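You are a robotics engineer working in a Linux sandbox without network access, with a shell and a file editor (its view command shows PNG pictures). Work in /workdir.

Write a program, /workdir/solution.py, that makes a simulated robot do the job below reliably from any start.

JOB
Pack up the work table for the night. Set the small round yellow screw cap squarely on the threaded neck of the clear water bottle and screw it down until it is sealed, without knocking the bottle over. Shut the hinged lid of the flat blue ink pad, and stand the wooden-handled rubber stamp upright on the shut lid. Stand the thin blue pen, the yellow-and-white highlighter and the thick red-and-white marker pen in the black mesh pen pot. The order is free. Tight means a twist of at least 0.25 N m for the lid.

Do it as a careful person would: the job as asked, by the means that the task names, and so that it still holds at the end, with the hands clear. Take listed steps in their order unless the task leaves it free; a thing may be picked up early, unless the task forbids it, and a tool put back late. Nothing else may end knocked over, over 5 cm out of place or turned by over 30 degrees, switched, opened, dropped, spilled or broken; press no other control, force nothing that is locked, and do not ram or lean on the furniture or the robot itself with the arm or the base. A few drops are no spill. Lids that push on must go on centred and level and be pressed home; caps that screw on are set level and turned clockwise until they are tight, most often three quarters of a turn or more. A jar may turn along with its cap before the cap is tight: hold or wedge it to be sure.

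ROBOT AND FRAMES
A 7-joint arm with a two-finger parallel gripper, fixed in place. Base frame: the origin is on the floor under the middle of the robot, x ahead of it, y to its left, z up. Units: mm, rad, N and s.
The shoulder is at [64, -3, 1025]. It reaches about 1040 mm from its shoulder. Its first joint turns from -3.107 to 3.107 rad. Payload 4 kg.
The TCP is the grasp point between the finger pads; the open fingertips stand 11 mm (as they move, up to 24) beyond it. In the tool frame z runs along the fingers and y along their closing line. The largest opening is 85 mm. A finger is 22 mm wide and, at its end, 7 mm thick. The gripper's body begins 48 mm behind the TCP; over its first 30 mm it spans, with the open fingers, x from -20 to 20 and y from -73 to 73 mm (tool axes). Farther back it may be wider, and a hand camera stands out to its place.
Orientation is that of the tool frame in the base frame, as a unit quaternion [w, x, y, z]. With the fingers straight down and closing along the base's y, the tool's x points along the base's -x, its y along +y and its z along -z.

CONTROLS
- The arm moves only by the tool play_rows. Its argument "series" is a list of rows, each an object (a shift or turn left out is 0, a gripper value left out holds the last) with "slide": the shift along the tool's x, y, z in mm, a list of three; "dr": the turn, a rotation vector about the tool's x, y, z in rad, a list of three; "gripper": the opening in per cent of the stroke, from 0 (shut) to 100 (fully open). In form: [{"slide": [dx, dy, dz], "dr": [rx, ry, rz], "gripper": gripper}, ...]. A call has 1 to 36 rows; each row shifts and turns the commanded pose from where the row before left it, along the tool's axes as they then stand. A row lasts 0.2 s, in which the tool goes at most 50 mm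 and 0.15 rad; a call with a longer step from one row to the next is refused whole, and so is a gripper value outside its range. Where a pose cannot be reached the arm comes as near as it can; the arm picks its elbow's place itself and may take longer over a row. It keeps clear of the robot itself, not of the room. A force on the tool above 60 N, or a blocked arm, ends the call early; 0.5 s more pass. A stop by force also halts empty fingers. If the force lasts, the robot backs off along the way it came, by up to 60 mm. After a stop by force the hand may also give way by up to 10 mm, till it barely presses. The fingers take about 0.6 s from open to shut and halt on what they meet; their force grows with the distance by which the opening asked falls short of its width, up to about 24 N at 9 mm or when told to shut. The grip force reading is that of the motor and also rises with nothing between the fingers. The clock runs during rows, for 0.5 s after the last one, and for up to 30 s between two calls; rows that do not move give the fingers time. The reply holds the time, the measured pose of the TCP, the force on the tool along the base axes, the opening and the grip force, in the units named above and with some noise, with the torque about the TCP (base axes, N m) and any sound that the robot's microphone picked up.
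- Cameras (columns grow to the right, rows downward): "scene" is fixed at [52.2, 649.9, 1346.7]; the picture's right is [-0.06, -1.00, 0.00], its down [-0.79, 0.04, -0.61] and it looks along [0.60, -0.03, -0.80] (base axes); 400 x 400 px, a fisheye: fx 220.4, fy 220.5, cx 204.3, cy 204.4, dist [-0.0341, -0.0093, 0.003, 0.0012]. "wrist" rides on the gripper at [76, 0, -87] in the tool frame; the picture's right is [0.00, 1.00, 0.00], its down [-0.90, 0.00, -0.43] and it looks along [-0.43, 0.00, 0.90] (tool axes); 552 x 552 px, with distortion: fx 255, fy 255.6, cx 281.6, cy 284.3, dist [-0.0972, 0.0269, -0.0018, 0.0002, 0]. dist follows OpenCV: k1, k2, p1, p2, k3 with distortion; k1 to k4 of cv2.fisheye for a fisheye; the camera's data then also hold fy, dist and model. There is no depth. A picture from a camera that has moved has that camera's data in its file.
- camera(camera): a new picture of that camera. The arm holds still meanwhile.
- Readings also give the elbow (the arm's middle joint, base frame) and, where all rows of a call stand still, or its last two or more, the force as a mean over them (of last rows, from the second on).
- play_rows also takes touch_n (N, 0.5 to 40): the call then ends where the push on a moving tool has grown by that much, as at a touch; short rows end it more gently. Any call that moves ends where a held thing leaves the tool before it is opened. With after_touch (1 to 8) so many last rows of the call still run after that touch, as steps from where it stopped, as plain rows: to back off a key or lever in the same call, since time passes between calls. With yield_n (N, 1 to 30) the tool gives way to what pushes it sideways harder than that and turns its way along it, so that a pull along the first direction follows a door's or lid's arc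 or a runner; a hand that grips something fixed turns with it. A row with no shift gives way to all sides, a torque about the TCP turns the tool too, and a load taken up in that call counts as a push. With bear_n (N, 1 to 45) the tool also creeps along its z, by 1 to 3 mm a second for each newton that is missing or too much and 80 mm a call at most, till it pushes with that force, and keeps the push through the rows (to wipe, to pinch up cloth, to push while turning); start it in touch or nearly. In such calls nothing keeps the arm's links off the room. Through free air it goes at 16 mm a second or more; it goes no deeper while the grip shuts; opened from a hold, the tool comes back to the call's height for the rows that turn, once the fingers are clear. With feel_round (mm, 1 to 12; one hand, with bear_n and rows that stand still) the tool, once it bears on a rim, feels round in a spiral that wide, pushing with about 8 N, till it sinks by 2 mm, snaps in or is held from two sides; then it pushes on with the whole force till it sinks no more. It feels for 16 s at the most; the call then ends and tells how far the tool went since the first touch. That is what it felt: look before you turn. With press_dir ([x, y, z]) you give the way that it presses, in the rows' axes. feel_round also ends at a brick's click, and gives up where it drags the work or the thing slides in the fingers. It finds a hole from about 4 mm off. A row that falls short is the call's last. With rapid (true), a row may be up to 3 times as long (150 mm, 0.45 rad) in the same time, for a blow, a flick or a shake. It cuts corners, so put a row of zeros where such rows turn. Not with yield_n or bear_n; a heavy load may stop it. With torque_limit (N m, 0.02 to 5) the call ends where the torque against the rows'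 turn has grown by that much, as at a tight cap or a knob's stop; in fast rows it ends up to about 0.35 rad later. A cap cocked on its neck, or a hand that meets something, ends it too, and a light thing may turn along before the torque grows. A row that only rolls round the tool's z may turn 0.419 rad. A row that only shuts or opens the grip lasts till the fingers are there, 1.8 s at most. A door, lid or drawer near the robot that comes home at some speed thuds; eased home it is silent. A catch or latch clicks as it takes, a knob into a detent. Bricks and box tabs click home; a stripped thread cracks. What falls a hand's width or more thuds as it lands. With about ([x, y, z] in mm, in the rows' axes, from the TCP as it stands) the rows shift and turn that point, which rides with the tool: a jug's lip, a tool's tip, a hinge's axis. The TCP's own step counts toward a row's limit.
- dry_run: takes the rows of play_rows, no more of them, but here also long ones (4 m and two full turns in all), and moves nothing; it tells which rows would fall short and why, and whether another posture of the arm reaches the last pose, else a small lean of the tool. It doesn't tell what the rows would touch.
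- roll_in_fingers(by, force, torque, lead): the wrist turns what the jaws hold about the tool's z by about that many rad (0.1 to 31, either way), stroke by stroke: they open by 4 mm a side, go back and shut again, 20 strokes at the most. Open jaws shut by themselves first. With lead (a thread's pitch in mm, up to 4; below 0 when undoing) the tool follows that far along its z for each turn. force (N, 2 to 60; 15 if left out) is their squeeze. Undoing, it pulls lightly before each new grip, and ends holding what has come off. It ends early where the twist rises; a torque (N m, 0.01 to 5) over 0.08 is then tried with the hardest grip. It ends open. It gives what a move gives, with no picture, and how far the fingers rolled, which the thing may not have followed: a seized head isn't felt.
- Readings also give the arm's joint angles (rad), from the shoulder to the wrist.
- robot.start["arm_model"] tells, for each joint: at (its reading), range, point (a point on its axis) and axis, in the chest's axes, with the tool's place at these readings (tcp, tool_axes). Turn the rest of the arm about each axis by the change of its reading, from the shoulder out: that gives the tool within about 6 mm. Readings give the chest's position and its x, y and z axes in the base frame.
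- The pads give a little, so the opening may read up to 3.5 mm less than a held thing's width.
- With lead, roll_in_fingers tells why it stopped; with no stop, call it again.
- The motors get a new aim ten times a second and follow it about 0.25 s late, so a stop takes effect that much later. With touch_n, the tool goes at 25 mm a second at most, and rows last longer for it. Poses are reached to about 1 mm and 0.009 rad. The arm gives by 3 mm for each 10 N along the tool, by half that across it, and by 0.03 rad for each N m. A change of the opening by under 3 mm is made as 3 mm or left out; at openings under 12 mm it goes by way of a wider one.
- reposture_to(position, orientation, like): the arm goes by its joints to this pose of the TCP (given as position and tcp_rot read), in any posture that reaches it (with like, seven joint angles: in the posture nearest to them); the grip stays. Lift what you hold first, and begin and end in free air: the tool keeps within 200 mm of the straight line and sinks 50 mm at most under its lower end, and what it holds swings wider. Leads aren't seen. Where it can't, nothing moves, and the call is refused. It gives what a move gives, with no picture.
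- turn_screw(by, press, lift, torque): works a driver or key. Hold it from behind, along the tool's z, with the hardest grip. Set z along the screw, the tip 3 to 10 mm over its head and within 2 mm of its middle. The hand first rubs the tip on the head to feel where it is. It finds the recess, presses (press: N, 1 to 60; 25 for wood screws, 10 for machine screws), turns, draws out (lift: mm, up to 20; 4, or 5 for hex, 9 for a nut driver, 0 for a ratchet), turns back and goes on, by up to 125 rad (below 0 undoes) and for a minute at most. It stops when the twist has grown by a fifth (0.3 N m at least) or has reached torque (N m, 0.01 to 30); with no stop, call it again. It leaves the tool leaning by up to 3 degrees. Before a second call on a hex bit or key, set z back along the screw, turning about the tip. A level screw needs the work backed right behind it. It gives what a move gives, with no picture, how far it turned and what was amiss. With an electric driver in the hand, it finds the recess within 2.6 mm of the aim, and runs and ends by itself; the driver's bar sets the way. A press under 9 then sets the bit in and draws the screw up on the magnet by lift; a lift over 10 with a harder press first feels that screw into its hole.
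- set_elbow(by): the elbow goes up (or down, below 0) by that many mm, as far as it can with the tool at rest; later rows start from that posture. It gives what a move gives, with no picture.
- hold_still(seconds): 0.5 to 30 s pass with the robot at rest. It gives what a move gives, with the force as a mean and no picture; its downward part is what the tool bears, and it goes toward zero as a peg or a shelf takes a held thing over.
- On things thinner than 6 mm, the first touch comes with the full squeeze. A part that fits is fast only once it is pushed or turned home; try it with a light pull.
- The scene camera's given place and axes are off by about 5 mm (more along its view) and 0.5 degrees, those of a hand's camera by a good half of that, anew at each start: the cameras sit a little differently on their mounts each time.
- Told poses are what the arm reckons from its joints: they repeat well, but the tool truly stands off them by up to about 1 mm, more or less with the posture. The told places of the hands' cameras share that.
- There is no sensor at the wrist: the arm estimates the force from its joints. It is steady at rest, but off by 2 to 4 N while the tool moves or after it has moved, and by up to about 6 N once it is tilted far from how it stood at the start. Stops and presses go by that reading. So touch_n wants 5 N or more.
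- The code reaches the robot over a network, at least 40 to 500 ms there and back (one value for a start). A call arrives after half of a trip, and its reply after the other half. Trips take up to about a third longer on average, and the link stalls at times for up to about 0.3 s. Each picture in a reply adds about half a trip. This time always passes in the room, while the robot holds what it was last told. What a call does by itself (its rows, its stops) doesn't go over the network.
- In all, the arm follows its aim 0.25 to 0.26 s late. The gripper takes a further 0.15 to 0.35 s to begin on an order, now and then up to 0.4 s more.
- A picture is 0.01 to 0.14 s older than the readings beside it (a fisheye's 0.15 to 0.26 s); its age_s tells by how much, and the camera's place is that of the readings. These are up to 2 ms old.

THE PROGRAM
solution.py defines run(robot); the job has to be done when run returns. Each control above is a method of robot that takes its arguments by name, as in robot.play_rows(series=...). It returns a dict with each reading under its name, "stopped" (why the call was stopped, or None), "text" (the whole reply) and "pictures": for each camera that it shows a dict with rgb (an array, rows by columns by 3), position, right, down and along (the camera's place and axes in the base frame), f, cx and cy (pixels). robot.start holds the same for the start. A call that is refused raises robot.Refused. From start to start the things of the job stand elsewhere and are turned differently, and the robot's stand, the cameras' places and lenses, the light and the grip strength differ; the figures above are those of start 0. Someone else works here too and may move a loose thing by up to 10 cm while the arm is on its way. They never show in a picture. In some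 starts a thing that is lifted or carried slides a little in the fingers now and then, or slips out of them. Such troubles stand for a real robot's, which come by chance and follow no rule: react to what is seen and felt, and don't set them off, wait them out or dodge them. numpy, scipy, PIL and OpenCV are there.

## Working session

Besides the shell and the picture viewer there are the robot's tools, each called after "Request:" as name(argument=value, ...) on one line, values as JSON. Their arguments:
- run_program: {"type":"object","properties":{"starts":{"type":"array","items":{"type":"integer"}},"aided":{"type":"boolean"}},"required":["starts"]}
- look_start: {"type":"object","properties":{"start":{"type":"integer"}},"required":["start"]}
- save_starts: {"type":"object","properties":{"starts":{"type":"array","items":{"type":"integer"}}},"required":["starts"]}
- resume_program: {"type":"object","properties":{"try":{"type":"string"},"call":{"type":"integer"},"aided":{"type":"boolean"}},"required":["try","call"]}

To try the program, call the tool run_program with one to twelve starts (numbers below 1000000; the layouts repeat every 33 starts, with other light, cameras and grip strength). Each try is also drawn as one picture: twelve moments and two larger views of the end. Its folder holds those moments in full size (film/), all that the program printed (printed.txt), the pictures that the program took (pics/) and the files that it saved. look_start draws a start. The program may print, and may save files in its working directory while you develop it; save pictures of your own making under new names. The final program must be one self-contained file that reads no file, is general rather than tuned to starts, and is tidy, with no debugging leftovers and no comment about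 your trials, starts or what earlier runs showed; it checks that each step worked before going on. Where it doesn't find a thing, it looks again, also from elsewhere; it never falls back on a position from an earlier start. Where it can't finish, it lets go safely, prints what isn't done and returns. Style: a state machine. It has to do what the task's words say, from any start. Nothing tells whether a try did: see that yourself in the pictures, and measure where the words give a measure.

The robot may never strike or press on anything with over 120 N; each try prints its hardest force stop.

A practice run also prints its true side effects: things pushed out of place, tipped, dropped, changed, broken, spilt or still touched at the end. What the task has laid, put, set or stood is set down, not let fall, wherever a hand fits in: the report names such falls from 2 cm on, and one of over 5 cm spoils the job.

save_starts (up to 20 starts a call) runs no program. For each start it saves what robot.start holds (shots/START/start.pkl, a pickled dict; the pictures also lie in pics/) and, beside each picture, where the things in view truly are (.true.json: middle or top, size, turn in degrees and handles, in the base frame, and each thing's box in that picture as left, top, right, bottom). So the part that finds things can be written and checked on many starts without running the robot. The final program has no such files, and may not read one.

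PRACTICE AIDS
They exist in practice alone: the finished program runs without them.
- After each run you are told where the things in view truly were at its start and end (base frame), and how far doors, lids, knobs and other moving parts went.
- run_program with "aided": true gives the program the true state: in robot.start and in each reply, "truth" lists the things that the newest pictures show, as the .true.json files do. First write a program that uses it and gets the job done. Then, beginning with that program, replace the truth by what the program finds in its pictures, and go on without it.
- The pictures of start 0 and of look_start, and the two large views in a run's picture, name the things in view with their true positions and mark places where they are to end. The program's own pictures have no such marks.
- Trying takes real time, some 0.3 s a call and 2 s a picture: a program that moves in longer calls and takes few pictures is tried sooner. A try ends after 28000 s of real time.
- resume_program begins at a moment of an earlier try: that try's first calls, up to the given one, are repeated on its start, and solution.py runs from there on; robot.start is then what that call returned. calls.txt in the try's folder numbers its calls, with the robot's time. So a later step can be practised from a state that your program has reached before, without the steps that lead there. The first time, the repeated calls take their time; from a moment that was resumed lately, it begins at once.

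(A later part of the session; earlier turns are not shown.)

```bash
cd /workdir && git status --short | head -20 && ls . dev src && wc -l src/*
```

```text
.:
dev
pics
runs
shots
solution.py
src
src_v1
start0
tab.py

dev:
base.py
build.py
data.py
debug.py
e1.py
e10.py
e11.py
e12.py
e13.py
e2.py
e3.py
e4.py
e5.py
e6.py
e7.py
e8.py
e9.py
ed.py
kin.py
lg.sh
m.py
m2.py
mont.py
p1.py
p2.py
p3.py
par.sh
show.py
sol.py
t_all.py
t_cal.py
t_cal2.py
t_cal3.py
t_capheld.py
t_col.py
t_dbg.py
t_find.py
t_flip.py
t_geo.py
t_neck.py
t_palm.py
t_pin.py
t_pin2.py
t_ringz.py
t_stamp.py
t_stiff.py
t_stiff2.py
t_tall.py
x.py

src:
00_head.py
10_geometry.py
20_arm.py
30_planner.py
40_camera.py
50_things.py
60_finding.py
70_scene.py
80_job.py
   28 src/00_head.py
   90 src/10_geometry.py
  212 src/20_arm.py
  167 src/30_planner.py
  149 src/40_camera.py
  126 src/50_things.py
  179 src/60_finding.py
  297 src/70_scene.py
  708 src/80_job.py
 1956 total
```

```bash
cd /workdir && cat src/00_head.py src/10_geometry.py src/20_arm.py src/30_planner.py
```

```text
"""Pack up the work table: cap on the bottle, stamp on the shut ink pad, pens in the pot.

The hand camera is calibrated against the table top, and each thing is found by fitting its
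shape to the colours in the pictures. A state machine then works through the job: it looks
again just before every grasp and every set-down, and checks each step before it goes on.
Units are mm, rad and N, in the base frame unless a name says otherwise.
"""
import itertools
import math
from dataclasses import dataclass, replace

import cv2
import numpy as np
from scipy.ndimage import distance_transform_edt, gaussian_filter
from scipy.optimize import least_squares, minimize
from scipy.spatial.transform import Rotation

UP = np.array([0.0, 0.0, 1.0])


class Trouble(Exception):
    """A step did not work; the state machine decides what comes next."""


class NoWay(Trouble):
    """The arm cannot carry out any of the plans for a step."""


# ---------------------------------------------------------------------------- geometry

def turn(vector):
    return Rotation.from_rotvec(vector).as_matrix()


def turn_between(first, second):
    """The rotation vector, in base axes, that takes one orientation to another."""
    return Rotation.from_matrix(second @ np.swapaxes(first, -1, -2)).as_rotvec()


def level(heading):
    """The level unit vector with this heading."""
    return np.array([math.cos(heading), math.sin(heading), 0.0])


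def at_height(place, z):
    return np.array([place[0], place[1], z], float)


def apart(first, second):
    """The level distance between two places."""
    return math.hypot(first[0] - second[0], first[1] - second[1])


def gap(first, second):
    """The least level gap between two sets of circles, each given as x, y, radius."""
    return min((apart(a, b) - a[2] - b[2] for a in first for b in second), default=np.inf)


def wrapped(angle):
    return (angle + math.pi) % (2 * math.pi) - math.pi


def bearing(place):
    return math.atan2(place[1], place[0])


def aimed(heading, tilt=0.0):
    """Fingers down, the camera on the side of heading, the tips leaning that way by tilt."""
    upright = np.column_stack([level(heading), level(heading - math.pi / 2), -UP])
    return upright @ turn([0.0, tilt, 0.0])


@dataclass(frozen=True)
class Pose:
    p: np.ndarray
    R: np.ndarray

    @staticmethod
    def putting(tool_point, place, R):
        """The pose with orientation R that brings a point of the tool to a place."""
        return Pose(np.asarray(place, float) - R @ np.asarray(tool_point, float), R)

    def to_base(self, points):
        return np.asarray(points, float) @ self.R.T + self.p

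    def to_tool(self, points):
        return (np.asarray(points, float) - self.p) @ self.R

    def carrying(self, inner):
        """Where something is that has the pose inner in these axes."""
        return Pose(self.to_base(inner.p), self.R @ inner.R)

    def seeing(self, other):
        """Another pose, in these axes."""
        return Pose(self.to_tool(other.p), self.R.T @ other.R)

    def shifted(self, by):
        return Pose(self.p + by, self.R)

    def raised(self, by):
        return self.shifted(by * UP)

    def backed(self, by):
        return self.shifted(-by * self.R[:, 2])

    def swung(self, vector, about):
        rotation = turn(vector)
        return Pose(about + rotation @ (self.p - about), rotation @ self.R)

    def towards(self, other, share):
        return Pose(self.p + share * (other.p - self.p),
                    turn(share * turn_between(self.R, other.R)) @ self.R)

    def off(self, other):
        """The distance and the angle to another pose."""
        return np.linalg.norm(other.p - self.p), np.linalg.norm(turn_between(self.R, other.R))


# ---------------------------------------------------------------------------- the arm

STROKE = 85.0
EMPTY = 4.0
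FINGER_HALF_WIDTH = 11.0
PALM = np.array([0.0, 0.0, -48.0])
PALM_HALF_WIDTH = 20.0
HAND_CAMERA = np.array([76.0, 0.0, -87.0])
JOINT_STIFFNESS = np.array([8.6, 8.6, 11.0, 11.0, 15.0, 15.0, 15.0]) * 1e5   # N mm for each rad
HAND_GIVE, HAND_BEND = np.array([0.15, 0.15, 0.3]), 3e-5                    # mm for each N, rad for each N mm
GREATEST_LAG = 31.5                                                         # beyond this, an arm at rest is "blocked"


def fingertip(width):
    """How far the fingertips stand beyond the TCP: they move on an arc as they close."""
    return 11.0 + 0.935 * (math.sqrt(57.15 ** 2 - (width / 2 - 4.9) ** 2) - 43.04)


def lowest_tip(pose, width):
    """The height of the lowest corner of the fingertips."""
    return pose.to_base([(side * FINGER_HALF_WIDTH, 0.0, fingertip(width)) for side in (-1, 1)])[:, 2].min()


class Kinematics:
    """Forward and inverse kinematics from the robot's own description, for many postures at once."""

    def __init__(self, start):
        model = start["arm_model"]
        chest, origin = np.array(start["chest axes"]).T, np.array(start["chest position"])
        self.axes = np.array(model["axis"]) @ chest.T
        self.axes /= np.linalg.norm(self.axes, axis=1)[:, None]
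        self.points = np.array(model["point"]) @ chest.T + origin
        self.readings = np.array(model["at"])
        self.limits = np.array(model["range"])
        self.tcp = chest @ model["tcp"] + origin
        self.tool = chest @ np.array(model["tool_axes"]).T
        tcp, tool, joints, _ = (part[0] for part in self.forward(np.zeros((1, 7))))
        self.straight_tool = tool
        self.shoulder = at_height(joints[0], joints[1, 2])
        self.upper_arm, self.forearm, self.hand = np.diff([*joints[[1, 3, 5], 2], tcp[2]])

    def forward(self, q):
        """The TCP, the tool's axes, and each joint's place and axis."""
        R, shift = np.tile(np.eye(3), (len(q), 1, 1)), np.zeros((len(q), 3))
        joints, axes = [], []
        for i, (axis, point) in enumerate(zip(self.axes, self.points)):
            joints.append(R @ point + shift)
            axes.append(R @ axis)
            R = R @ turn(np.outer(q[:, i] - self.readings[i], axis))
            shift = joints[-1] - R @ point
        return R @ self.tcp + shift, R @ self.tool, np.stack(joints, 1), np.stack(axes, 1)

    def pose(self, q):
        tcp, tool, _, _ = self.forward(q[None])
        return Pose(tcp[0], tool[0])

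    def give(self, q, point):
        """How far the TCP shifts and turns for each newton that pushes a point of the tool up."""
        tcp, tool, joints, axes = (part[0] for part in self.forward(q[None]))
        place = tcp + tool @ point
        bends = np.sum(axes * np.cross(place - joints, UP), axis=1) / JOINT_STIFFNESS
        return (bends @ np.cross(axes, tcp - joints) + tool @ (HAND_GIVE * tool[2]),
                bends @ axes + HAND_BEND * np.cross(place - tcp, UP))

    def solve(self, p, R, q, steps, keep_elbow=False):
        """The postures nearest to q that reach the poses, and whether they do so with room to spare."""
        for step in range(steps + 1):
            tcp, tool, joints, axes = self.forward(q)
            error = np.hstack([(p - tcp) / 300.0, turn_between(tool, R)])
            if step == steps:
                break
            J = np.concatenate([np.cross(axes, tcp[:, None] - joints) / 300.0, axes], 2)
            if keep_elbow:
                J[:, 2] = 0.0
            gram = np.swapaxes(J, 1, 2) @ J + 3e-4 * np.eye(6)
            change = (J @ np.linalg.solve(gram, error[..., None]))[..., 0]
            q = q + change * np.minimum(1.0, 0.4 / (np.abs(change).max(1) + 1e-9))[:, None]
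        within = ((q > self.limits[:, 0] + 0.1) & (q < self.limits[:, 1] - 0.1)).all(1)
        return q, within & (q[:, 3] > 0.3) & (np.abs(error).max(1) < 0.004)

    def postures(self, p, R, swivel):
        """Postures for the poses with the elbow up and the wrist bent forward; swivel sets the elbow aside."""
        wrist = p - self.hand * R[:, :, 2] - self.shoulder
        a, b = self.upper_arm, self.forearm
        span = np.clip(np.linalg.norm(wrist, axis=1), a - b + 1.0, a + b - 1.0)
        q = np.zeros((len(p), 7))
        q[:, 2] = swivel
        q[:, 3] = np.arccos((span ** 2 - a ** 2 - b ** 2) / (2 * a * b))
        ahead, rise = b * np.sin(q[:, 3]) * np.cos(swivel), a + b * np.cos(q[:, 3])
        aside = -b * np.sin(q[:, 3]) * np.sin(swivel)
        outward = np.sqrt(np.maximum(wrist[:, 0] ** 2 + wrist[:, 1] ** 2 - aside ** 2, 1.0))
        q[:, 0] = np.arctan2(wrist[:, 1], wrist[:, 0]) - np.arctan2(aside, outward)
        q[:, 1] = np.arctan2(outward, wrist[:, 2]) - np.arctan2(ahead, rise)
        forearm = self.forward(q)[1] @ self.straight_tool.T
        M = np.swapaxes(forearm, 1, 2) @ R @ self.straight_tool.T
        q[:, 4] = -np.arctan2(M[:, 1, 2], M[:, 0, 2])
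        q[:, 5] = np.arccos(np.clip(M[:, 2, 2], -1.0, 1.0))
        q[:, 6] = -np.arctan2(M[:, 2, 1], -M[:, 2, 0])
        return self.solve(p, R, q, 6, keep_elbow=True)


class Arm:
    """The robot's controls in terms of poses. It keeps the readings and the pose last commanded."""

    def __init__(self, robot):
        self.robot = robot
        self.carrying = False
        self.clicked = False
        self.read(robot.start)
        self.aim = self.pose
        self.opening = self.width

    def read(self, reply):
        w, x, y, z = reply["tcp_rot"]
        self.pose = Pose(np.array(reply["position"]), Rotation.from_quat([x, y, z, w]).as_matrix())
        self.q = np.array(reply["joint angles"])
        self.force = np.array(reply.get("mean force", reply["ft_force"]))
        self.torque = np.array(reply["torque"])
        self.width = reply["width"]
        self.stopped = reply["stopped"]
        self.clicked |= "heard: click" in reply["text"]
        note(self, reply)  #DEV
        if self.stopped:
            self.aim = self.pose
        if self.carrying and (self.width < EMPTY or "left the tool" in (self.stopped or "")):
            self.carrying = False
            raise Trouble("it slipped out of the fingers")

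    def twist(self, point):
        """The torque on the hand about the upright line through a point of it, in N m."""
        return (self.torque - np.cross(self.pose.R @ point, self.force) / 1000.0)[2]

    def play(self, poses, **options):
        """Play one row for each pose; tell whether the call was stopped on the way."""
        for first in range(0, len(poses), 36):
            rows = []
            for pose in poses[first:first + 36]:
                rows.append({"slide": self.aim.to_tool(pose.p).tolist(),
                             "dr": (turn_between(self.aim.R, pose.R) @ self.aim.R).tolist()})
                self.aim = pose
            self.read(self.robot.play_rows(series=rows, **options))
            if self.stopped:
                return True
        return False

    def steps_to(self, goal, step):
        distance, angle = self.aim.off(goal)
        count = max(1, math.ceil(distance / step), math.ceil(angle / 0.1))
        return [self.aim.towards(goal, (i + 1) / count) for i in range(count)]

    def check_arrival(self):
        distance, angle = self.pose.off(self.aim)
        if self.stopped or distance > 5.0 or angle > 0.04:
            say("off", distance, angle, self.pose.p - self.aim.p, turn_between(self.aim.R, self.pose.R), self.q, self.force)  #DEV
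            self.aim = self.pose
            raise Trouble("the hand did not get where it was sent")

    def move(self, goal, step=25.0):
        """Go in a straight line through free air."""
        self.play(self.steps_to(goal, step))
        self.check_arrival()

    def move_exactly(self, goal, step=25.0, within=0.7):
        self.move(goal, step)
        for _ in range(3):
            if self.pose.off(goal)[0] < within:
                break
            self.aim = self.aim.towards(self.pose, 0.6)
            self.move(goal)

    def withdraw(self, by, step=12.0):
        """Leave a contact by this shift, and take the commanded pose from the readings again."""
        goal = self.aim.shifted(by)
        for _ in range(3):
            if not self.play(self.steps_to(goal, step) + [goal]):
                break
        self.aim = self.pose

    def feel_to(self, goal, force=6.0, step=3.0):
        """Go gently towards goal; tell whether something was touched on the way."""
        return self.play(self.steps_to(goal, step), touch_n=force)

    def bear(self, force, poses):
        """Go through the poses while pushing straight down."""
        return self.play(poses, bear_n=force, press_dir=(-UP @ self.aim.R).tolist())

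    def open_to(self, opening):
        if abs(opening - self.opening) > 0.5:
            self.opening, self.carrying = opening, False
            self.read(self.robot.play_rows(series=[{"gripper": 100.0 * opening / STROKE}] * 2))

    def shut(self):
        self.open_to(0.0)

    def rest(self, seconds=0.5):
        self.read(self.robot.hold_still(seconds=seconds))

    def take_posture(self, q, pose):
        """Go by the joints to the posture q, which has this pose; tell whether the arm took it."""
        x, y, z, w = Rotation.from_matrix(pose.R).as_quat().tolist()
        try:
            reply = self.robot.reposture_to(position=pose.p.tolist(), orientation=[w, x, y, z], like=q.tolist())
        except self.robot.Refused:
            say("refused", self.q, q, pose.p, str(sys.exc_info()[1])[:200])  #DEV
            return False
        self.aim = pose
        self.read(reply)
        self.check_arrival()
        if np.abs(self.q - q).max() > 0.3: say("other posture", self.q, q)  #DEV
        return np.abs(self.q - q).max() < 0.3


# ---------------------------------------------------------------------------- keeping clear

CLUTTER_HEIGHT = 35.0
UNSEEN_HEIGHT = 320.0
POSSIBLE_SHIFT = 100.0
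SWIVELS = (0.0, -0.7, 0.7)
NO_LOAD = np.zeros((0, 4))


def finger_balls(width):
    """Balls (x, y, z, radius in tool axes) that cover the fingers and their links."""
    tip, half = fingertip(width), width / 2
    one = [(-6, half + 4, tip - 5, 5.5), (6, half + 4, tip - 5, 5.5), (0, half + 5, tip - 18, 11),
           (0, half + 12, tip - 38, 15), (0, half / 2 + 33, -45, 18), (0, 52, -68, 20)]
    return np.array([(x, side * y, z, r) for x, y, z, r in one for side in (-1, 1)])


BODY_BALLS = np.array([(0, 0, -72, 26), (0, 0, -105, 44), (0, 0, -145, 58), (0, 0, -190, 52),
                       (0, 0, -235, 48), (0, 0, -275, 48), (0, 0, -310, 52), (52, 0, -100, 18),
                       (80, -22, -98, 20), (80, 0, -98, 20), (80, 22, -98, 20)], float)


@dataclass
class Plan:
    """A way of doing a step: the poses to go through in straight lines, and the posture to begin in."""
    poses: list
    cost: float = 0.0
    detail: object = None
    posture: np.ndarray = None
    room: float = 0.0


class Planner:
    """Chooses postures and joint-space routes that keep the arm off the things on the table."""

    def __init__(self, kinematics, table):
        self.kinematics = kinematics
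        self.table = table
        self.front, self.fence = 0.0, 820.0
        self.random = np.random.default_rng(0)

    def balls(self, q, width, load):
        """The balls of the fingers and their load, then those of the hand's body and the forearm."""
        tcp, tool, joints, _ = self.kinematics.forward(q)
        hand = np.vstack([finger_balls(width), load, BODY_BALLS])
        centres = tcp[:, None] + hand[:, :3] @ np.swapaxes(tool, 1, 2)
        shares = np.array([0.2, 0.4, 0.6, 0.8, 1.0])[:, None]
        forearm = joints[:, None, 5] + shares * (joints[:, None, 3] - joints[:, None, 5])
        return np.hstack([centres, forearm]), np.r_[hand[:, 3], [50.0] * 5], len(hand) - len(BODY_BALLS)

    def room(self, q, width, load, posts, travelling=False):
        """The least gap, in each posture, to the upright cylinders in posts (x, y, radius, top).

        Low clutter counts too; the fingers may come down among it, except while travelling.
        Towards the fence, behind all of the job's things, there may be tall clutter.
        """
        centres, radii, fingers = self.balls(q, width, load)
        gaps = centres[..., 2] - radii - self.table - CLUTTER_HEIGHT
        if not travelling:
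            gaps[:, :fingers] = np.inf
        gaps[:, fingers:] += 0.0 if travelling else 10.0
        gaps = np.minimum(gaps, np.maximum((self.fence - centres[..., 0] - radii) / 3.0,
                                           centres[..., 2] - radii - self.table - UNSEEN_HEIGHT))
        for x, y, radius, top in posts:
            beside = np.hypot(centres[..., 0] - x, centres[..., 1] - y) - radius
            above = centres[..., 2] - top
            outside = np.hypot(np.maximum(beside, 0.0), np.maximum(above, 0.0))
            gaps = np.minimum(gaps, outside + np.minimum(np.maximum(beside, above), 0.0) - radii)
        return gaps.min(1)

    def rank(self, plans, width, posts, load=NO_LOAD, q_now=None, least_room=4.0):
        """The plans that can be carried out, with their postures, the best first. A load should stay over the table."""
        if not plans:
            return []
        swivel = np.tile(SWIVELS, len(plans))
        which = np.repeat(np.arange(len(plans)), len(SWIVELS))
        length = max(len(plan.poses) for plan in plans)
        paths = [plan.poses + plan.poses[-1:] * (length - len(plan.poses)) for plan in plans]
        p = np.array([[pose.p for pose in path] for path in paths])
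        R = np.array([[pose.R for pose in path] for path in paths])
        first, good = self.kinematics.postures(p[which, 0], R[which, 0], swivel)
        q, room, strain = first, np.full(len(first), np.inf), np.zeros(len(first))
        for i in range(length):
            which, first, q, room, strain = (part[good] for part in (which, first, q, room, strain))
            if not len(q):
                return []
            q, good = self.kinematics.solve(p[which, i], R[which, i], q, 4)
            room = np.minimum(room, self.room(q, width, load, posts))
            good &= (room > least_room) & (q[:, 5] > 0.3)
            near_limit = np.maximum(np.abs(q) - self.kinematics.limits[:, 1] + 0.45, 0.0).sum(1)
            near_singular = np.maximum(0.6 - q[:, [3, 5]], 0.0).sum(1)
            strain = np.maximum(strain, 3.0 * near_limit + 2.0 * near_singular)
        cost = strain + 0.5 * np.abs(first[:, 2]) + 4.0 * np.exp(-room / 15.0)
        if len(load):
            cost += np.maximum(self.front - p[which, :, 0].min(1), 0.0) / 30.0
        if q_now is not None:
            cost += 0.25 * np.abs(first - q_now).max(1)
        ranked = [replace(plans[which[i]], cost=plans[which[i]].cost + cost[i], posture=first[i], room=room[i])
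                  for i in np.flatnonzero(good)]
        return sorted(ranked, key=lambda plan: plan.cost)

    def lifted(self, q, by):
        """A posture like q with the hand higher, drawn in as far as the arm's reach demands."""
        pose = self.kinematics.pose(q)
        inward = np.outer(np.arange(0.0, 201.0, 40.0), -level(bearing(pose.p)))
        count = len(inward)
        found, good = self.kinematics.solve(pose.p + by * UP + inward, np.tile(pose.R, (count, 1, 1)),
                                            np.tile(q, (count, 1)), 12, keep_elbow=True)
        good &= self.regular(found)
        return found[np.argmax(good)] if good.any() else None

    @staticmethod
    def regular(q):
        """Whether the elbow and the wrist are bent enough for the arm to find each posture."""
        return (q[:, 3] > 0.45) & (q[:, 5] > 0.5)

    @staticmethod
    def between(first, second, step=0.03):
        return np.linspace(first, second, 2 + int(np.abs(second - first).max() / step))

    def route_cost(self, stops, width, load, posts, margin):
        """Time on the way, plus a price for passing low where a thing may have been moved to."""
        q = np.vstack([self.between(a, b) for a, b in zip(stops, stops[1:])])
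        posts = [post for post in posts if post[3] > self.table + CLUTTER_HEIGHT]
        room = self.room(q, width, load, posts, travelling=True)
        walked = np.r_[0.0, np.cumsum(np.abs(np.diff(q, axis=0)).max(1))]
        wanted = np.minimum(margin, np.minimum(room[0] - 3.0 + 40.0 * walked,
                                               room[-1] - 3.0 + 40.0 * (walked[-1] - walked)))
        if (room < wanted).any():
            return np.inf
        widened = [(x, y, radius + POSSIBLE_SHIFT, top) for x, y, radius, top in posts]
        exposed = np.clip(1.0 - self.room(q, width, load, widened, travelling=True) / 15.0, 0.0, 4.0)
        path = np.linalg.norm(np.diff(self.kinematics.forward(q)[0], axis=0), axis=1)
        return walked[-1] + 0.15 * len(stops) + 0.004 * (exposed[1:] * path).sum()

    def route(self, start, goal, width, load, posts, direct=True):
        """The postures to stop at on a free way from start to goal, each a short hop from the last; or None."""
        rises = [[[]] + [[q] for q in (self.lifted(end, by) for by in (90.0, 180.0, 270.0)) if q is not None]
                 for end in (start, goal)]
        ways = [[start, *up, *down, goal] for up, down in itertools.product(*rises) if direct]
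        for margin in (30.0, 30.0, 20.0, 12.0):
            costs = [self.route_cost(stops, width, load, posts, margin) for stops in ways]
            if min(costs, default=np.inf) < np.inf:
                stops = ways[int(np.argmin(costs))]
                return [q for a, b in zip(stops, stops[1:]) for q in self.hops(a, b)]
            ways = [[start, *rises[0][self.random.integers(len(rises[0]))], self.detour(start, goal),
                     *rises[1][self.random.integers(len(rises[1]))], goal] for _ in range(40)]
        return None

    def detour(self, start, goal):
        """A random posture between two others, with the arm drawn up."""
        q = start + self.random.uniform(0.2, 0.8) * (goal - start) + self.random.normal(0.0, 0.2, 7)
        q[1], q[3] = self.random.uniform(-0.1, 0.4), self.random.uniform(0.9, 1.7)
        q[5] = max(q[5], 0.7)
        return np.clip(q, self.kinematics.limits[:, 0] + 0.15, self.kinematics.limits[:, 1] - 0.15)

    def hops(self, start, goal):
        """Split a joint move until the TCP stays near a straight line in each part, as the arm requires."""
        path = self.kinematics.forward(self.between(start, goal, 0.1))[0]
        bulge = np.linalg.norm(path - np.linspace(path[0], path[-1], len(path)), axis=1).max()
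        if bulge < 120.0 and path[:, 2].min() > min(path[0, 2], path[-1, 2]) - 25.0:
            return [goal]
        middles = start + np.outer((0.5, 0.4, 0.6, 0.3, 0.7, 0.2, 0.8), goal - start)
        middle = middles[np.argmax(self.regular(middles))]
        return self.hops(start, middle) + self.hops(middle, goal)
```

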